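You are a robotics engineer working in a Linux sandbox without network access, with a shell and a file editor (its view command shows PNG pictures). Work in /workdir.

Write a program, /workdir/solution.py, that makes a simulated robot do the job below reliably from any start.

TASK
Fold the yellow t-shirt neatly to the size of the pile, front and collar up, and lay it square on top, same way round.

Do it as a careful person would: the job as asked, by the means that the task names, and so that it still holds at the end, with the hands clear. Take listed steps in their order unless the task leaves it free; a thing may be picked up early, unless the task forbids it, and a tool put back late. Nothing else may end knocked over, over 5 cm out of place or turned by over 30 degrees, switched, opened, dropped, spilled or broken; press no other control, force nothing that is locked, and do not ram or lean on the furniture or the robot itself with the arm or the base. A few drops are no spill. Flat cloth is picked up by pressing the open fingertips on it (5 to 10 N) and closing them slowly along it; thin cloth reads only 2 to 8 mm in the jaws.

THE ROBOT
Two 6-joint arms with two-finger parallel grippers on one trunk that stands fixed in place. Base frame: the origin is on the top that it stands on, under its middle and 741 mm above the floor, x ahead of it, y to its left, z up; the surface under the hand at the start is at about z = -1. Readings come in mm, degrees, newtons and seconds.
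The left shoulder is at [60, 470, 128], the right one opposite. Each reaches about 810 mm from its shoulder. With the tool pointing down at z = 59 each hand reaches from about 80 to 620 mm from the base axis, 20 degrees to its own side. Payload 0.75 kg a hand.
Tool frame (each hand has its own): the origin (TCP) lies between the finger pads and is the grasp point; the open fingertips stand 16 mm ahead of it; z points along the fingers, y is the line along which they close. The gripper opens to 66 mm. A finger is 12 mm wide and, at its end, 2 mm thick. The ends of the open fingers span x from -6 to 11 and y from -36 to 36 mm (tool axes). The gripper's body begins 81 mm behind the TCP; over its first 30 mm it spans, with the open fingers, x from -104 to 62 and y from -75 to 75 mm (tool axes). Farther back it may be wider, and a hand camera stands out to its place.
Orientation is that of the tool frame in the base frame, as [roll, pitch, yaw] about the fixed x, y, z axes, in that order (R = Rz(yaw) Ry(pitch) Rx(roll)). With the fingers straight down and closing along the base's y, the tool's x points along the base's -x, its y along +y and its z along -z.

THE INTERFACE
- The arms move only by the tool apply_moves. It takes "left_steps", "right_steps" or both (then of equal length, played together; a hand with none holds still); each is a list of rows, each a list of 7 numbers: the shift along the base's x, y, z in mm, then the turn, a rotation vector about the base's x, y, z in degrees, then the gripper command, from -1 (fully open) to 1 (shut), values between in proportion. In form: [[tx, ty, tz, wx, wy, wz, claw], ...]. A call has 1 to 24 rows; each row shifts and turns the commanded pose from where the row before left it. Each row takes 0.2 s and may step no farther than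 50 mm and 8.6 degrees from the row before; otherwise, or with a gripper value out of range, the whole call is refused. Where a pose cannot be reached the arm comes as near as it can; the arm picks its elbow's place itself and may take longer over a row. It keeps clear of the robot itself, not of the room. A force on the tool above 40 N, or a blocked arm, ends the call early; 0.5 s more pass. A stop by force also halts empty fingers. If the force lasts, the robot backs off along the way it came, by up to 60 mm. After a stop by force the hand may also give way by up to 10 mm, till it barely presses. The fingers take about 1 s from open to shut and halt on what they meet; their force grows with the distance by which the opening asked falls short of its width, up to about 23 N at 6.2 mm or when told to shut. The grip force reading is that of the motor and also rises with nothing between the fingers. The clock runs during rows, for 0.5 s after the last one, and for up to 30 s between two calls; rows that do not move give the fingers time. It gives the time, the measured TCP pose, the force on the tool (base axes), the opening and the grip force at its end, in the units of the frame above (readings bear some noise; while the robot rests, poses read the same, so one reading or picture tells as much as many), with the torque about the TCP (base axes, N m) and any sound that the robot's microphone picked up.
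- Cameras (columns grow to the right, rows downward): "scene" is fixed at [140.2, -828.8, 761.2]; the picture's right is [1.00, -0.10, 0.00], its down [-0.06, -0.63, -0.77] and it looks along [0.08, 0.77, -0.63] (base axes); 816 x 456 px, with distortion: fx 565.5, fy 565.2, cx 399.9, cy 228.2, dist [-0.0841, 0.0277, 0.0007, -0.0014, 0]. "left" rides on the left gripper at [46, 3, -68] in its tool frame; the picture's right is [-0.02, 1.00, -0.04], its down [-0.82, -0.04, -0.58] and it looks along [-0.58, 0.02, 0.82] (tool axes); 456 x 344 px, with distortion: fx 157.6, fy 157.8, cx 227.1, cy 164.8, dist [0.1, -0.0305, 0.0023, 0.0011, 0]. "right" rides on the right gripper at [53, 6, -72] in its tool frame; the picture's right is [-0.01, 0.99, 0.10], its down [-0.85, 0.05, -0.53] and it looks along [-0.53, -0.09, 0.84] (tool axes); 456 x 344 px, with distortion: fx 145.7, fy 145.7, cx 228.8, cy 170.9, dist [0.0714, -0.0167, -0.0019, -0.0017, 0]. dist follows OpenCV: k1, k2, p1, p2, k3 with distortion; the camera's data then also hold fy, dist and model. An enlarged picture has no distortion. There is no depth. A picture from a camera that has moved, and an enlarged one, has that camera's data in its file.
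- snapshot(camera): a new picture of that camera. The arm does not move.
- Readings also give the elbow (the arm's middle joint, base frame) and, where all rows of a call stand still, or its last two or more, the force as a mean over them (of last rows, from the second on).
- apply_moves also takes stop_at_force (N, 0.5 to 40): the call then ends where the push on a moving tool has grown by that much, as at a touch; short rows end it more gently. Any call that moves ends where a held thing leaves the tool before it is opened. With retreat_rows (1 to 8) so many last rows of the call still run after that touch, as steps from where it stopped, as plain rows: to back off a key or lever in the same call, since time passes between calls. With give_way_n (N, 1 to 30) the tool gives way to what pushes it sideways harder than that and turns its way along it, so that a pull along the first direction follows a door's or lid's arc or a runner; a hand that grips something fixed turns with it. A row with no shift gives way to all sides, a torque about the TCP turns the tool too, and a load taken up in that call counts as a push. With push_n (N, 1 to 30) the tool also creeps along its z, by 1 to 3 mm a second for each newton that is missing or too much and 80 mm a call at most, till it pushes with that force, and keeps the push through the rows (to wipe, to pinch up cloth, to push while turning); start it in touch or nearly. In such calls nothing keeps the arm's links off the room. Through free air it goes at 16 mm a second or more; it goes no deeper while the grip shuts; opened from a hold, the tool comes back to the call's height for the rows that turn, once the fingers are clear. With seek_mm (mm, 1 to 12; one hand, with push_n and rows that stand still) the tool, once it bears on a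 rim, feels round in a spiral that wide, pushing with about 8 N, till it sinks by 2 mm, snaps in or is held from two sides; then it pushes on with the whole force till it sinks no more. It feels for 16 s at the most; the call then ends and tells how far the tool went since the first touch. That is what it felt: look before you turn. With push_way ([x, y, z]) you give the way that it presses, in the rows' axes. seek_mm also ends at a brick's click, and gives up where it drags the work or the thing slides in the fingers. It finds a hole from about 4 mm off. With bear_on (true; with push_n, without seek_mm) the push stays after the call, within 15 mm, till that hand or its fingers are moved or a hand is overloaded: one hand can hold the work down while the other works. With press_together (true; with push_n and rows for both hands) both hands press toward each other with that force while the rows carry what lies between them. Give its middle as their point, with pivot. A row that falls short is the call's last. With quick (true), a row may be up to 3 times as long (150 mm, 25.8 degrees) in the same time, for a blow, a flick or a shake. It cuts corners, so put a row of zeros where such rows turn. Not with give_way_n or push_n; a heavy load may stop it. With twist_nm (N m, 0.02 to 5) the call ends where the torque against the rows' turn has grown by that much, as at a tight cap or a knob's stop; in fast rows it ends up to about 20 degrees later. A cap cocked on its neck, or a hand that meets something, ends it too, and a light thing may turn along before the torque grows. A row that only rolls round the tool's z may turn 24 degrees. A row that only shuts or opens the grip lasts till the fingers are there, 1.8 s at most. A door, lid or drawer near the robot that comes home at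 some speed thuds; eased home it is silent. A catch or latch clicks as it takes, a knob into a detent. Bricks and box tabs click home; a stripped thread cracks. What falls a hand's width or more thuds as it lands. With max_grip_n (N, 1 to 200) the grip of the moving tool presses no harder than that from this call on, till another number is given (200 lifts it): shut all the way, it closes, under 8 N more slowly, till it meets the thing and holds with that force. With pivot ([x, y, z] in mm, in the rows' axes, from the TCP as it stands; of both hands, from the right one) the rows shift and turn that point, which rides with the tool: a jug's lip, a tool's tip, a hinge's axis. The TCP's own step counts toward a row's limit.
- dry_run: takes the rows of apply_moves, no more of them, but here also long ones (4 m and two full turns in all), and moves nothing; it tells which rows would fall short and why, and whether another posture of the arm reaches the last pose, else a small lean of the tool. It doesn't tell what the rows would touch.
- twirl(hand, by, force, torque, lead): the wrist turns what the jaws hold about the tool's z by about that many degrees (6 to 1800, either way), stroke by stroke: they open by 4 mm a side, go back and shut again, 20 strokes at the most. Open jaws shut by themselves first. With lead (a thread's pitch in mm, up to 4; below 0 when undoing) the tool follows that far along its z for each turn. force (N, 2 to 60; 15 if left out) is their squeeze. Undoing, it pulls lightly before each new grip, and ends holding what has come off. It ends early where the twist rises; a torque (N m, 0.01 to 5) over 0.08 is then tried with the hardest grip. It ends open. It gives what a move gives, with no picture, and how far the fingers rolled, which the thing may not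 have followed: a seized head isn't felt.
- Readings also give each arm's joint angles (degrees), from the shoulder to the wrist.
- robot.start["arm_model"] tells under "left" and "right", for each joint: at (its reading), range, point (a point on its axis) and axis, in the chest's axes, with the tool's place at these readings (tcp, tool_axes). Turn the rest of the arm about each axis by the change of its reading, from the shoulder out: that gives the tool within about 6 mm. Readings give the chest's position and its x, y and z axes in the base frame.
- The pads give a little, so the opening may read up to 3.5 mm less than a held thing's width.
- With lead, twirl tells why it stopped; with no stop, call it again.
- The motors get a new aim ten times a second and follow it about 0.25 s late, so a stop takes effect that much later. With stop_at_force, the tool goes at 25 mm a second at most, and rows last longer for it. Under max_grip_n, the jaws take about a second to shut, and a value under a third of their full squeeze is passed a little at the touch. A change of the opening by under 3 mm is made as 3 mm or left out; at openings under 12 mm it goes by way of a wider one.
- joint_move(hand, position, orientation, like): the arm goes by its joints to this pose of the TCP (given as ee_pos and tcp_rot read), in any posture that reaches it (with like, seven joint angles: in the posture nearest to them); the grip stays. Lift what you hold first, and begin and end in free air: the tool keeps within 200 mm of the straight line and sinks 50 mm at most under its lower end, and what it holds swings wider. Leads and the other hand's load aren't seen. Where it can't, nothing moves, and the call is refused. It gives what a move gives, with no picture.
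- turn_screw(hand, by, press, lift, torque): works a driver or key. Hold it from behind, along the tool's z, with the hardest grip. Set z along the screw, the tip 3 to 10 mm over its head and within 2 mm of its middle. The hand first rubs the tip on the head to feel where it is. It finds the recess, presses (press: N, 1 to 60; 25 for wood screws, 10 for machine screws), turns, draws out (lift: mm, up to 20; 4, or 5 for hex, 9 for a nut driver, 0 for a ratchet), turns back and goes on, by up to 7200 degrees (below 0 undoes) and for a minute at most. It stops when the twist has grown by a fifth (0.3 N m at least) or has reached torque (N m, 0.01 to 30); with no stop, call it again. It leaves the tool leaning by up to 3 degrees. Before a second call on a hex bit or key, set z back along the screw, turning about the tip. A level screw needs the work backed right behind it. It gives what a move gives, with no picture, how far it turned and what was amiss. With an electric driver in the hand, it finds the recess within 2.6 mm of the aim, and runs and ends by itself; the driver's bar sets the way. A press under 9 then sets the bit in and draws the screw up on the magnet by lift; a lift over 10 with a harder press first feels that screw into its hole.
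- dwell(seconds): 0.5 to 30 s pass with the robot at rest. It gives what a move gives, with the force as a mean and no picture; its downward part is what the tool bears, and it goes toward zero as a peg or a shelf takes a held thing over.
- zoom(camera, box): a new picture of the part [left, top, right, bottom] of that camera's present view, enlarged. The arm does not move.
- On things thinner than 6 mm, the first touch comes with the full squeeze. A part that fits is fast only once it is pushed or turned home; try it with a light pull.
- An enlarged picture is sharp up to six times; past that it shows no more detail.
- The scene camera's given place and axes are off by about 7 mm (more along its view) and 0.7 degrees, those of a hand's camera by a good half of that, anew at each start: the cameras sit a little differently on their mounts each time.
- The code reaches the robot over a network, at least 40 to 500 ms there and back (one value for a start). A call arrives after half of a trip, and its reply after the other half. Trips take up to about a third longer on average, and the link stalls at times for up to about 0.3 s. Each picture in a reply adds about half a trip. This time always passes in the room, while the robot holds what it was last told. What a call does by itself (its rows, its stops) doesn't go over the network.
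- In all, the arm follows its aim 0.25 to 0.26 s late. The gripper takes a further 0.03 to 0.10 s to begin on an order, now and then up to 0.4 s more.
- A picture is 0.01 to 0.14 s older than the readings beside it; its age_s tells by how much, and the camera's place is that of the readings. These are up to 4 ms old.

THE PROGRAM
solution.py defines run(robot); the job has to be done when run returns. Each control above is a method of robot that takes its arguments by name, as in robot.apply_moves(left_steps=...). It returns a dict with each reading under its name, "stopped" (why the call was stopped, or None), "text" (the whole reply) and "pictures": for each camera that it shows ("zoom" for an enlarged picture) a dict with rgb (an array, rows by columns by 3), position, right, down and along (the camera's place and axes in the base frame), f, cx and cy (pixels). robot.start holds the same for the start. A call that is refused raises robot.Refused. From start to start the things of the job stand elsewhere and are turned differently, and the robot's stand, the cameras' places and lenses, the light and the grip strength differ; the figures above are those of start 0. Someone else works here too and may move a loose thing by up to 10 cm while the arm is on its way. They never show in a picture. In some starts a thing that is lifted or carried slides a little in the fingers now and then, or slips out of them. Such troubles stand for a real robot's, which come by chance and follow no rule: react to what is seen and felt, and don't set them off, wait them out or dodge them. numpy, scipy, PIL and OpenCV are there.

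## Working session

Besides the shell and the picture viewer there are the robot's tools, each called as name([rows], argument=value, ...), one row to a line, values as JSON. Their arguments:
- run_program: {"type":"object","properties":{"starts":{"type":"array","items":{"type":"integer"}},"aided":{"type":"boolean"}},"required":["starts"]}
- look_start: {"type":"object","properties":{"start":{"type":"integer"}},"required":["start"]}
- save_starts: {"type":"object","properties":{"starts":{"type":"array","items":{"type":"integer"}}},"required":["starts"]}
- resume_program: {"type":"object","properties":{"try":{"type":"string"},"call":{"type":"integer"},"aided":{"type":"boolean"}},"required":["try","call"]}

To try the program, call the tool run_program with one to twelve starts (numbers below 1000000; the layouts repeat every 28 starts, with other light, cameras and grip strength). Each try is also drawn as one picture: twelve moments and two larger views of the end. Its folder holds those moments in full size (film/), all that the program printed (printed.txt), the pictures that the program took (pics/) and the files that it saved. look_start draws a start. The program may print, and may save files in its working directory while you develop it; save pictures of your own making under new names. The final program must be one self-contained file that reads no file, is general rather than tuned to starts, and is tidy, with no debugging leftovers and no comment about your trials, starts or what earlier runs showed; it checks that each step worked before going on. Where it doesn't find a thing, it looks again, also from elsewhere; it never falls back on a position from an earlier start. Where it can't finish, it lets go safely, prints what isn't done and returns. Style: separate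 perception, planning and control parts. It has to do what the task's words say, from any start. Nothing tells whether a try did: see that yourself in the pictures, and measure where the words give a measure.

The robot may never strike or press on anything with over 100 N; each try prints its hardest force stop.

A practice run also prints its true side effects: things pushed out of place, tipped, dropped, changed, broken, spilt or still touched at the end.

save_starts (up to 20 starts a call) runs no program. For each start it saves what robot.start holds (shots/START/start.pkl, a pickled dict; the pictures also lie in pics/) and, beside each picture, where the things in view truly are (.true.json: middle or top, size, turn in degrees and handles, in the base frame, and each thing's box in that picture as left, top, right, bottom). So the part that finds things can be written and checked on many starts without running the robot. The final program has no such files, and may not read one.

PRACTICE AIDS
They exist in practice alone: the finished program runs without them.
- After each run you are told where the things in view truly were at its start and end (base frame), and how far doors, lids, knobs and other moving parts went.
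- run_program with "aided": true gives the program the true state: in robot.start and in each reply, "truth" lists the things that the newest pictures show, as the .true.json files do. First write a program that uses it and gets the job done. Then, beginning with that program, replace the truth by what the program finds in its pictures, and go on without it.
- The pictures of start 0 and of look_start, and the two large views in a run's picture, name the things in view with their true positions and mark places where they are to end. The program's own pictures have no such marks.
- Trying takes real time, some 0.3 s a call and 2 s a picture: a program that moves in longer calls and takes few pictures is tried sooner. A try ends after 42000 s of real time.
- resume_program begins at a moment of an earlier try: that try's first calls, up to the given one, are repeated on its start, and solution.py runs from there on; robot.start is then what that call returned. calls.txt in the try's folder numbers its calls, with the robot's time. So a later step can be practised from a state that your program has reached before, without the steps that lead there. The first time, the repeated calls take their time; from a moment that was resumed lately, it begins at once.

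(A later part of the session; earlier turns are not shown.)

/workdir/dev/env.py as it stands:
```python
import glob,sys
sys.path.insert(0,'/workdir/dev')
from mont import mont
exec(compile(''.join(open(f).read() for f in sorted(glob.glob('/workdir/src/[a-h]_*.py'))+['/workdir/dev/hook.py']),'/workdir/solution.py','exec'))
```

run_program(starts=[0,1,2,3,4,5,6,7,9,10,12,22], aided=true)

```text
start 0: the program ran to its end; ended at 161 s after 110 calls; force stops 0; side effects: none; picture: runs/015_start0/film.png
truly, at the start (base frame, mm): yellow t-shirt middle [142.0, 112.0, 24.0], its own corners (two of the hem, then the upper outer ends) [[161.0, 114.0, 0.0], [106.0, 152.0, 0.0], [71.0, 175.0, 4.0], [233.0, 74.0, 0.0]], the middle of its top edge [93.0, 217.0, 0.0], 24% lying open; price sign middle [512.0, -276.0, 50.0], turned -145.0 degrees; picnic flask middle [317.0, -833.0, 85.0], turned -84.0 degrees; paper plates box middle [629.0, -790.0, 159.0], turned -76.0 degrees; folded yellow t-shirt middle [99.0, -229.0, 51.0], turned -104.0 degrees; folded yellow t-shirt middle [107.0, -234.0, 30.0], turned -103.0 degrees; folded yellow t-shirt middle [102.0, -226.0, 9.0], turned -105.0 degrees; picnic beaker middle [223.0, -842.0, 40.0], turned -84.0 degrees
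truly, at the end (base frame, mm): yellow t-shirt middle [335.0, 120.0, 8.0], its own corners (two of the hem, then the upper outer ends) [[159.0, -26.0, 4.0], [364.0, 11.0, 2.0], [481.0, 57.0, 16.0], [175.0, 257.0, 6.0]], the middle of its top edge [423.0, 260.0, 1.0], 67% lying open; folded yellow t-shirt middle [99.0, -229.0, 51.0], turned -104.0 degrees; folded yellow t-shirt middle [107.0, -234.0, 30.0], turned -103.0 degrees; price sign middle [512.0, -276.0, 50.0], turned -145.0 degrees
setback no hem

start 1: the program ran to its end; ended at 186 s after 126 calls; force stops 0; side effects: none; picture: runs/015_start1/film.png
truly, at the start (base frame, mm): yellow t-shirt middle [246.0, 58.0, 20.0], its own corners (two of the hem, then the upper outer ends) [[258.0, 44.0, -4.0], [254.0, 110.0, -4.0], [250.0, 152.0, 0.0], [272.0, -38.0, -5.0]], the middle of its top edge [297.0, 161.0, -4.0], 24% lying open; folded yellow t-shirt middle [247.0, -297.0, 46.0], turned -100.0 degrees; folded yellow t-shirt middle [257.0, -304.0, 25.0], turned -99.0 degrees; folded yellow t-shirt middle [251.0, -300.0, 4.0], turned -101.0 degrees; price sign middle [544.0, -377.0, 46.0], turned -97.0 degrees
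truly, at the end (base frame, mm): yellow t-shirt middle [357.0, 79.0, 1.0], its own corners (two of the hem, then the upper outer ends) [[509.0, 220.0, 7.0], [520.0, -44.0, 4.0], [253.0, -119.0, -5.0], [264.0, 271.0, -5.0]], the middle of its top edge [159.0, 77.0, -2.0], 79% lying open; folded yellow t-shirt middle [247.0, -297.0, 46.0], turned -100.0 degrees; folded yellow t-shirt middle [257.0, -304.0, 25.0], turned -99.0 degrees; folded yellow t-shirt middle [251.0, -300.0, 4.0], turned -101.0 degrees

start 2: the program ran to its end; ended at 165 s after 96 calls; force stops 0; side effects: kids tee is still touched; picture: runs/015_start2/film.png
truly, at the start (base frame, mm): yellow t-shirt middle [176.0, 89.0, 18.0], its own corners (two of the hem, then the upper outer ends) [[194.0, 85.0, -6.0], [154.0, 138.0, -6.0], [129.0, 172.0, -2.0], [249.0, 23.0, -6.0]], the middle of its top edge [164.0, 204.0, -6.0], 24% lying open; price sign middle [435.0, -389.0, 44.0], turned -61.0 degrees; folded yellow t-shirt middle [157.0, -200.0, 45.0], turned -69.0 degrees; folded yellow t-shirt middle [167.0, -202.0, 24.0], turned -68.0 degrees; paper plates box middle [506.0, -855.0, 153.0], turned -85.0 degrees; folded yellow t-shirt middle [160.0, -197.0, 3.0], turned -71.0 degrees; picnic flask middle [191.0, -849.0, 79.0], turned -93.0 degrees
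truly, at the end (base frame, mm): yellow t-shirt middle [323.0, 151.0, 15.0], its own corners (two of the hem, then the upper outer ends) [[479.0, 32.0, 6.0], [502.0, 226.0, 11.0], [282.0, 290.0, -6.0], [233.0, 0.0, 119.0]], the middle of its top edge [145.0, 169.0, -5.0], 68% lying open; folded yellow t-shirt middle [157.0, -200.0, 45.0], turned -69.0 degrees; folded yellow t-shirt middle [167.0, -202.0, 24.0], turned -68.0 degrees; folded yellow t-shirt middle [160.0, -197.0, 3.0], turned -71.0 degrees
setback a move ended early: stopped in row 3 (left hand): the held thing left the tool; the commanded pose is now the measured one

start 3: the program ran to its end; ended at 158 s after 112 calls; force stops 0; side effects: none; picture: runs/015_start3/film.png
truly, at the start (base frame, mm): yellow t-shirt middle [155.0, 106.0, 16.0], its own corners (two of the hem, then the upper outer ends) [[174.0, 102.0, -9.0], [131.0, 154.0, -8.0], [104.0, 186.0, -4.0], [232.0, 44.0, -9.0]], the middle of its top edge [137.0, 220.0, -8.0], 24% lying open; price sign middle [438.0, -257.0, 42.0], turned -131.0 degrees; folded yellow t-shirt middle [192.0, -200.0, 42.0], turned -56.0 degrees; paper plates box middle [583.0, -788.0, 150.0], turned -81.0 degrees; picnic flask middle [268.0, -802.0, 76.0], turned -89.0 degrees; folded yellow t-shirt middle [201.0, -200.0, 21.0], turned -55.0 degrees; folded yellow t-shirt middle [193.0, -199.0, 0.0], turned -58.0 degrees; picnic beaker middle [173.0, -803.0, 31.0], turned -89.0 degrees
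truly, at the end (base frame, mm): yellow t-shirt middle [324.0, 140.0, -4.0], its own corners (two of the hem, then the upper outer ends) [[500.0, 291.0, 11.0], [473.0, 9.0, -4.0], [275.0, -34.0, -7.0], [231.0, 353.0, 3.0]], the middle of its top edge [125.0, 131.0, -7.0], 82% lying open; folded yellow t-shirt middle [192.0, -200.0, 42.0], turned -56.0 degrees; folded yellow t-shirt middle [201.0, -200.0, 21.0], turned -55.0 degrees; price sign middle [438.0, -257.0, 42.0], turned -131.0 degrees; folded yellow t-shirt middle [193.0, -199.0, 0.0], turned -58.0 degrees

start 4: the program ran to its end; ended at 114 s after 81 calls; force stops 0; side effects: kids tee is still touched; picture: runs/015_start4/film.png
truly, at the start (base frame, mm): yellow t-shirt middle [239.0, 80.0, 17.0], its own corners (two of the hem, then the upper outer ends) [[253.0, 68.0, -8.0], [241.0, 134.0, -8.0], [233.0, 175.0, -4.0], [275.0, -12.0, -8.0]], the middle of its top edge [279.0, 188.0, -8.0], 24% lying open; folded yellow t-shirt middle [203.0, -224.0, 43.0], turned -76.0 degrees; folded yellow t-shirt middle [213.0, -226.0, 22.0], turned -75.0 degrees; folded yellow t-shirt middle [207.0, -220.0, 1.0], turned -78.0 degrees
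truly, at the end (base frame, mm): yellow t-shirt middle [355.0, 134.0, -1.0], its own corners (two of the hem, then the upper outer ends) [[273.0, -17.0, 1.0], [117.0, 151.0, -2.0], [332.0, 310.0, -8.0], [494.0, -9.0, -5.0]], the middle of its top edge [520.0, 212.0, -7.0], 69% lying open; folded yellow t-shirt middle [207.0, -220.0, 1.0], turned -78.0 degrees; folded yellow t-shirt middle [213.0, -226.0, 22.0], turned -75.0 degrees; folded yellow t-shirt middle [203.0, -224.0, 43.0], turned -76.0 degrees
setback no safe way for the arms was found

start 5: the program ran to its end; ended at 192 s after 112 calls; force stops 0; side effects: none; picture: runs/015_start5/film.png
truly, at the start (base frame, mm): yellow t-shirt middle [143.0, 124.0, 20.0], its own corners (two of the hem, then the upper outer ends) [[161.0, 119.0, -5.0], [122.0, 173.0, -5.0], [97.0, 207.0, -1.0], [215.0, 56.0, -5.0]], the middle of its top edge [132.0, 238.0, -4.0], 24% lying open; price sign middle [402.0, -281.0, 46.0], turned -89.0 degrees; folded yellow t-shirt middle [158.0, -221.0, 46.0], turned -82.0 degrees; folded yellow t-shirt middle [170.0, -216.0, 25.0], turned -81.0 degrees; paper plates box middle [503.0, -834.0, 154.0], turned -83.0 degrees; folded yellow t-shirt middle [164.0, -212.0, 4.0], turned -84.0 degrees; picnic flask middle [188.0, -839.0, 80.0], turned -91.0 degrees
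truly, at the end (base frame, mm): yellow t-shirt middle [326.0, 118.0, 0.0], its own corners (two of the hem, then the upper outer ends) [[485.0, 283.0, 11.0], [473.0, 4.0, 8.0], [241.0, -89.0, -5.0], [189.0, 333.0, -3.0]], the middle of its top edge [132.0, 92.0, -3.0], 80% lying open; folded yellow t-shirt middle [158.0, -221.0, 46.0], turned -82.0 degrees; folded yellow t-shirt middle [170.0, -216.0, 25.0], turned -81.0 degrees; price sign middle [402.0, -281.0, 46.0], turned -89.0 degrees; folded yellow t-shirt middle [164.0, -212.0, 4.0], turned -84.0 degrees

start 6: the program ran to its end; ended at 204 s after 124 calls; force stops 0; side effects: none; picture: runs/015_start6/film.png
truly, at the start (base frame, mm): yellow t-shirt middle [73.0, 190.0, 22.0], its own corners (two of the hem, then the upper outer ends) [[92.0, 187.0, -3.0], [45.0, 235.0, -3.0], [14.0, 264.0, 1.0], [155.0, 135.0, -3.0]], the middle of its top edge [44.0, 301.0, -2.0], 24% lying open; folded yellow t-shirt middle [185.0, -263.0, 48.0], turned -89.0 degrees; folded yellow t-shirt middle [196.0, -268.0, 27.0], turned -88.0 degrees; folded yellow t-shirt middle [189.0, -264.0, 6.0], turned -90.0 degrees; price sign middle [486.0, -265.0, 48.0], turned -36.0 degrees
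truly, at the end (base frame, mm): yellow t-shirt middle [326.0, 86.0, 4.0], its own corners (two of the hem, then the upper outer ends) [[491.0, 227.0, 15.0], [495.0, -51.0, 8.0], [256.0, -74.0, -3.0], [205.0, 278.0, 12.0]], the middle of its top edge [127.0, 79.0, 1.0], 75% lying open; folded yellow t-shirt middle [185.0, -263.0, 48.0], turned -89.0 degrees; folded yellow t-shirt middle [196.0, -268.0, 27.0], turned -88.0 degrees; folded yellow t-shirt middle [189.0, -264.0, 6.0], turned -90.0 degrees; price sign middle [486.0, -265.0, 48.0], turned -36.0 degrees

start 7: the program ran to its end; ended at 175 s after 112 calls; force stops 0; side effects: none; picture: runs/015_start7/film.png
truly, at the start (base frame, mm): yellow t-shirt middle [204.0, 181.0, 22.0], its own corners (two of the hem, then the upper outer ends) [[223.0, 180.0, -2.0], [173.0, 225.0, -2.0], [141.0, 252.0, 2.0], [289.0, 131.0, -3.0]], the middle of its top edge [169.0, 290.0, -2.0], 24% lying open; price sign middle [485.0, -336.0, 48.0], turned -102.0 degrees; paper plates box middle [516.0, -834.0, 156.0], turned -88.0 degrees; folded yellow t-shirt middle [121.0, -223.0, 48.0], turned -127.0 degrees; folded yellow t-shirt middle [126.0, -226.0, 27.0], turned -125.0 degrees; picnic flask middle [202.0, -809.0, 82.0], turned -96.0 degrees; folded yellow t-shirt middle [124.0, -219.0, 6.0], turned -128.0 degrees
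truly, at the end (base frame, mm): yellow t-shirt middle [359.0, 84.0, 2.0], its own corners (two of the hem, then the upper outer ends) [[505.0, 243.0, 15.0], [494.0, -37.0, 7.0], [260.0, -138.0, 6.0], [239.0, 308.0, 11.0]], the middle of its top edge [162.0, 70.0, -1.0], 82% lying open; folded yellow t-shirt middle [121.0, -223.0, 48.0], turned -127.0 degrees; folded yellow t-shirt middle [126.0, -226.0, 27.0], turned -125.0 degrees; folded yellow t-shirt middle [124.0, -219.0, 6.0], turned -128.0 degrees

start 9: the program ran to its end; ended at 193 s after 125 calls; force stops 0; side effects: none; picture: runs/015_start9/film.png
truly, at the start (base frame, mm): yellow t-shirt middle [215.0, 191.0, 21.0], its own corners (two of the hem, then the upper outer ends) [[233.0, 186.0, -3.0], [195.0, 241.0, -3.0], [171.0, 275.0, 1.0], [286.0, 122.0, -4.0]], the middle of its top edge [206.0, 305.0, -3.0], 24% lying open; price sign middle [468.0, -354.0, 47.0], turned -115.0 degrees; paper plates box middle [550.0, -808.0, 156.0], turned -84.0 degrees; folded yellow t-shirt middle [114.0, -218.0, 48.0], turned -86.0 degrees; folded yellow t-shirt middle [127.0, -213.0, 26.0], turned -85.0 degrees; folded yellow t-shirt middle [121.0, -211.0, 6.0], turned -87.0 degrees
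truly, at the end (base frame, mm): yellow t-shirt middle [363.0, 114.0, 2.0], its own corners (two of the hem, then the upper outer ends) [[523.0, 272.0, 33.0], [478.0, -10.0, 1.0], [242.0, -27.0, 15.0], [250.0, 279.0, -3.0]], the middle of its top edge [172.0, 99.0, -3.0], 76% lying open; folded yellow t-shirt middle [114.0, -218.0, 48.0], turned -86.0 degrees; folded yellow t-shirt middle [127.0, -213.0, 26.0], turned -85.0 degrees; folded yellow t-shirt middle [121.0, -211.0, 6.0], turned -87.0 degrees

start 10: the program ran to its end; ended at 165 s after 109 calls; force stops 0; side effects: none; picture: runs/015_start10/film.png
truly, at the start (base frame, mm): yellow t-shirt middle [188.0, 55.0, 23.0], its own corners (two of the hem, then the upper outer ends) [[206.0, 49.0, -1.0], [169.0, 105.0, -1.0], [146.0, 140.0, 3.0], [258.0, -15.0, -2.0]], the middle of its top edge [182.0, 170.0, -1.0], 24% lying open; folded yellow t-shirt middle [149.0, -265.0, 49.0], turned -101.0 degrees; folded yellow t-shirt middle [158.0, -275.0, 28.0], turned -100.0 degrees; folded yellow t-shirt middle [153.0, -267.0, 7.0], turned -103.0 degrees; price sign middle [450.0, -372.0, 49.0], turned -68.0 degrees
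truly, at the end (base frame, mm): yellow t-shirt middle [344.0, 128.0, 7.0], its own corners (two of the hem, then the upper outer ends) [[161.0, 5.0, 1.0], [359.0, 15.0, -1.0], [484.0, 65.0, 19.0], [191.0, 264.0, 8.0]], the middle of its top edge [429.0, 276.0, -1.0], 65% lying open; folded yellow t-shirt middle [149.0, -265.0, 49.0], turned -101.0 degrees; folded yellow t-shirt middle [158.0, -275.0, 28.0], turned -100.0 degrees; folded yellow t-shirt middle [153.0, -267.0, 7.0], turned -103.0 degrees
setback no hem

start 12: the program ran to its end; ended at 152 s after 110 calls; force stops 0; side effects: none; picture: runs/015_start12/film.png
truly, at the start (base frame, mm): yellow t-shirt middle [101.0, 117.0, 17.0], its own corners (two of the hem, then the upper outer ends) [[116.0, 105.0, -7.0], [101.0, 170.0, -7.0], [91.0, 211.0, -3.0], [142.0, 27.0, -8.0]], the middle of its top edge [135.0, 227.0, -7.0], 24% lying open; price sign middle [529.0, -288.0, 43.0], turned -52.0 degrees; folded yellow t-shirt middle [212.0, -247.0, 44.0], turned -53.0 degrees; folded yellow t-shirt middle [221.0, -246.0, 22.0], turned -52.0 degrees; folded yellow t-shirt middle [213.0, -246.0, 2.0], turned -55.0 degrees; picnic flask middle [310.0, -813.0, 78.0], turned -86.0 degrees; paper plates box middle [623.0, -780.0, 152.0], turned -78.0 degrees
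truly, at the end (base frame, mm): yellow t-shirt middle [369.0, 115.0, 0.0], its own corners (two of the hem, then the upper outer ends) [[187.0, -23.0, -7.0], [403.0, -23.0, -3.0], [527.0, 53.0, 10.0], [220.0, 296.0, -7.0]], the middle of its top edge [459.0, 269.0, -7.0], 69% lying open; folded yellow t-shirt middle [212.0, -247.0, 44.0], turned -53.0 degrees; folded yellow t-shirt middle [221.0, -246.0, 22.0], turned -52.0 degrees; folded yellow t-shirt middle [213.0, -246.0, 2.0], turned -55.0 degrees
setback no hem

start 22: the program ran to its end; ended at 190 s after 120 calls; force stops 0; side effects: none; picture: runs/015_start22/film.png
truly, at the start (base frame, mm): yellow t-shirt middle [149.0, 177.0, 22.0], its own corners (two of the hem, then the upper outer ends) [[166.0, 169.0, -2.0], [137.0, 229.0, -2.0], [118.0, 267.0, 2.0], [208.0, 98.0, -3.0]], the middle of its top edge [158.0, 292.0, -2.0], 24% lying open; price sign middle [514.0, -304.0, 48.0], turned -72.0 degrees; folded yellow t-shirt middle [156.0, -268.0, 48.0], turned -122.0 degrees; folded yellow t-shirt middle [162.0, -271.0, 27.0], turned -121.0 degrees; folded yellow t-shirt middle [159.0, -263.0, 7.0], turned -123.0 degrees; paper plates box middle [567.0, -807.0, 157.0], turned -83.0 degrees; picnic flask middle [252.0, -810.0, 83.0], turned -91.0 degrees; picnic beaker middle [157.0, -808.0, 38.0], turned -91.0 degrees
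truly, at the end (base frame, mm): yellow t-shirt middle [366.0, 75.0, 3.0], its own corners (two of the hem, then the upper outer ends) [[512.0, 224.0, 10.0], [512.0, -68.0, 15.0], [291.0, -124.0, -2.0], [250.0, 306.0, 7.0]], the middle of its top edge [168.0, 66.0, -2.0], 82% lying open; folded yellow t-shirt middle [156.0, -268.0, 48.0], turned -122.0 degrees; folded yellow t-shirt middle [162.0, -271.0, 27.0], turned -121.0 degrees; folded yellow t-shirt middle [159.0, -263.0, 7.0], turned -123.0 degrees; price sign middle [514.0, -304.0, 48.0], turned -72.0 degrees
```

```bash
cd /workdir/dev && python looks.py 015 1,2,3,4 8 240
```

```text
(no output)
```

View /workdir/pics/m.png

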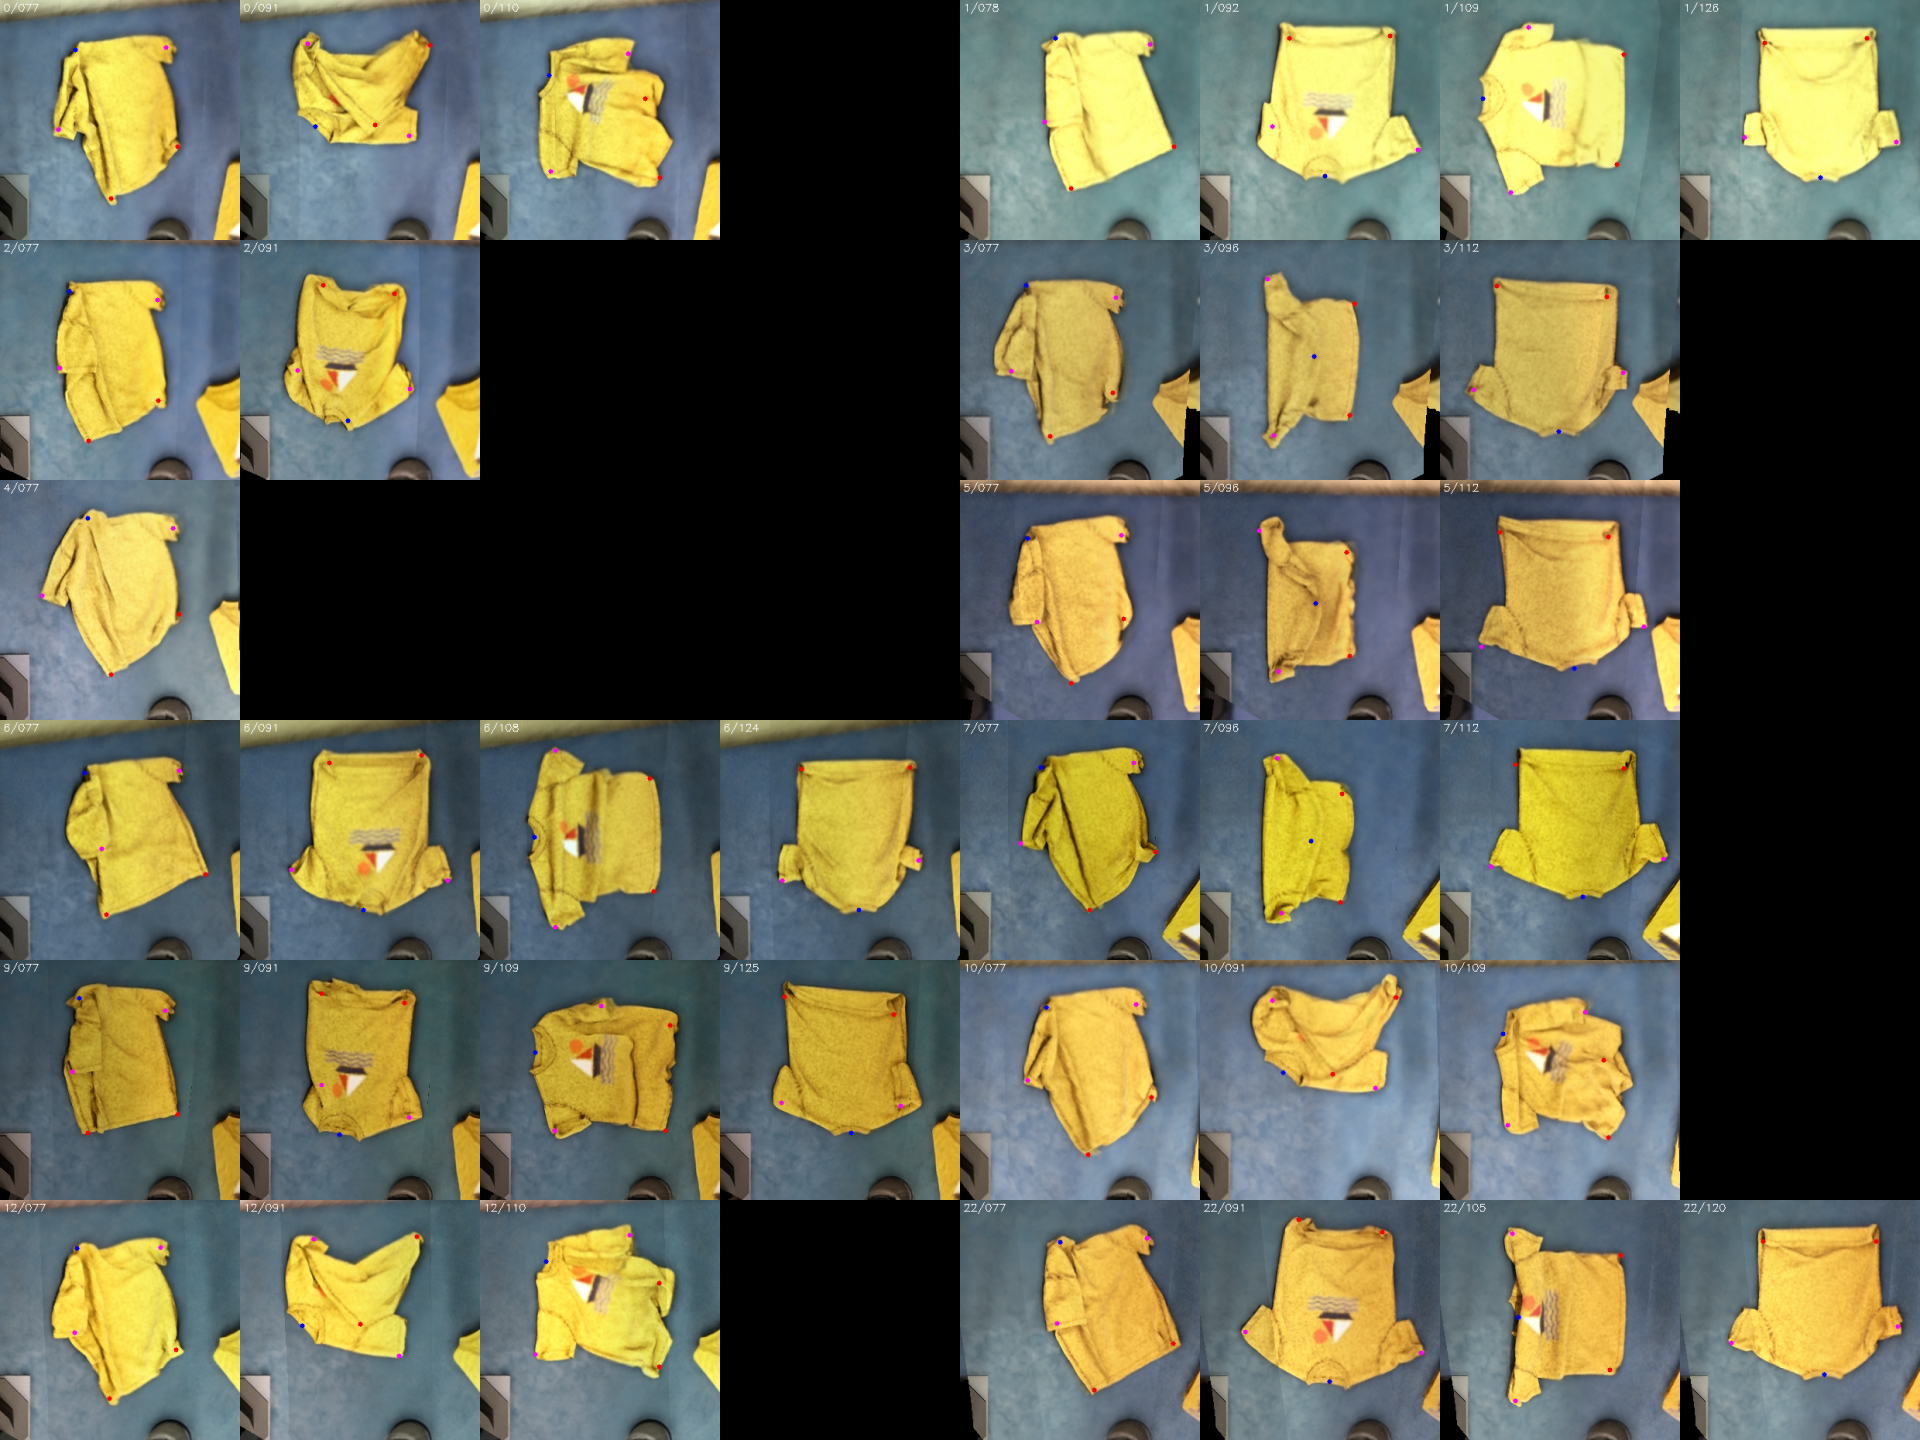

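```bash
cd /workdir/dev && python looks.py 015_start1,015_start3,015_start5,015_start7,015_start9,015_start22 -1 3 520; cd ../runs; for s in 1 3 5 6 7 9 22; do echo $s $(grep STRETCH 015_start$s/log.txt | cut -d' ' -f2- | tr -d '[]' | awk '{printf "%d/%d/%s ",$1,$2,$3}'); done; tail -8 015_start4/log.txt | cut -c1-130;  tail -6 015_start2/log.txt | cut -c1-130
```

```text
1 385/373/1.8 405/387/2.0 419/395/2.8 272/256/3.6 281/266/3.6
3 350/341/0.8 370/361/2.5 390/378/3.2 410/391/4.1 417/394/3.3 274/260/3.0 280/265/3.5
5 344/336/1.2 364/354/1.4 384/367/3.0 404/380/6.2 416/386/6.1 258/244/3.2 278/261/1.6
6 384/378/2.7 404/397/1.5 420/410/3.8 263/249/1.2 282/265/4.6
7 336/327/0.1 356/348/1.7 376/364/2.7 396/376/4.6 416/386/5.0 271/255/4.6 280/263/5.2
9 274/268/0.7 294/281/3.2 314/293/2.2 334/300/8.4 275/262/3.0 286/274/1.6
22 280/268/2.6
  #78 [2] t105 pinch/press/move 8 r [264  -4  72   0   0 -23] err [-1.8 -5.   1.4] F [-1.1, -5.9, -1.6] op 43.0
  #79 [3] t106 pinch/press/move 2 l [327 312  10   0   0  25] err [-2.8  1.8  6.4] F [1.0, -0.6, 1.7] op 43.0
  #79 [3] t106 pinch/press/move 2 r [264  -4  10   0   0 -23] err [-3.2 -0.2  4.8] F [0.3, 1.1, 1.5] op 43.0
  #80 [9] t107 press/trim/move 1 l [329 311  -1   0   0  25] err [-2.4  1.6  5.7] F [0.0, 0.0, 1.4] op 43.0
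  #80 [9] t107 press/trim/move 1 r [267  -4   0   0   0 -23] err [-5.8  0.9  5.6] F [1.2, 1.6, 0.5] op 43.0
  #81 [119] t114 take/pinch/press 7 l [329 311  -1   0   0  25] err [ 0.  -1.3 -4.1] F [1.2, -1.3, 9.1] op 5.4
  #81 [119] t114 take/pinch/press 7 r [267  -4   0   0   0 -23] err [-4.2  3.3 -6.5] F [-1.5, -0.2, 7.5] op 6.4
SETBACK ('no safe way for the arms was found',)
  #95 [90] t163 take/pinch/press 7 l [ 167  206    3    0    0 -103] err [-1.6  1.3 -7.1] F [-0.1, -0.3, 9.2] op 5.0
  #95 [90] t163 take/pinch/press 7 r [239  10  -1   0   0 -15] err [-3.4  5.4 -4.3] F [0.2, 4.0, 8.0] op 4.6
  #96 [22] t165 spread/carry/move 15 l [ 419  -10  357   27  -35 -153] err [-233.8  213.1 -244.8] F [-0.8, -0.4, -3.5] op 0.0
  #96 [22] t165 spread/carry/move 15 r [225 -10 357   8  21 -30] err [   5.7   12.6 -251.8] F [-0.4, -1.3, -2.8] op 4.2
   !! stopped in row 3 (left hand): the held thing left the tool; the commanded pose is now the measured one ['stopped in row 3 (l
SETBACK ('a move ended early: stopped in row 3 (left hand): the held thing left the tool; the commanded pose is now the measured o
```

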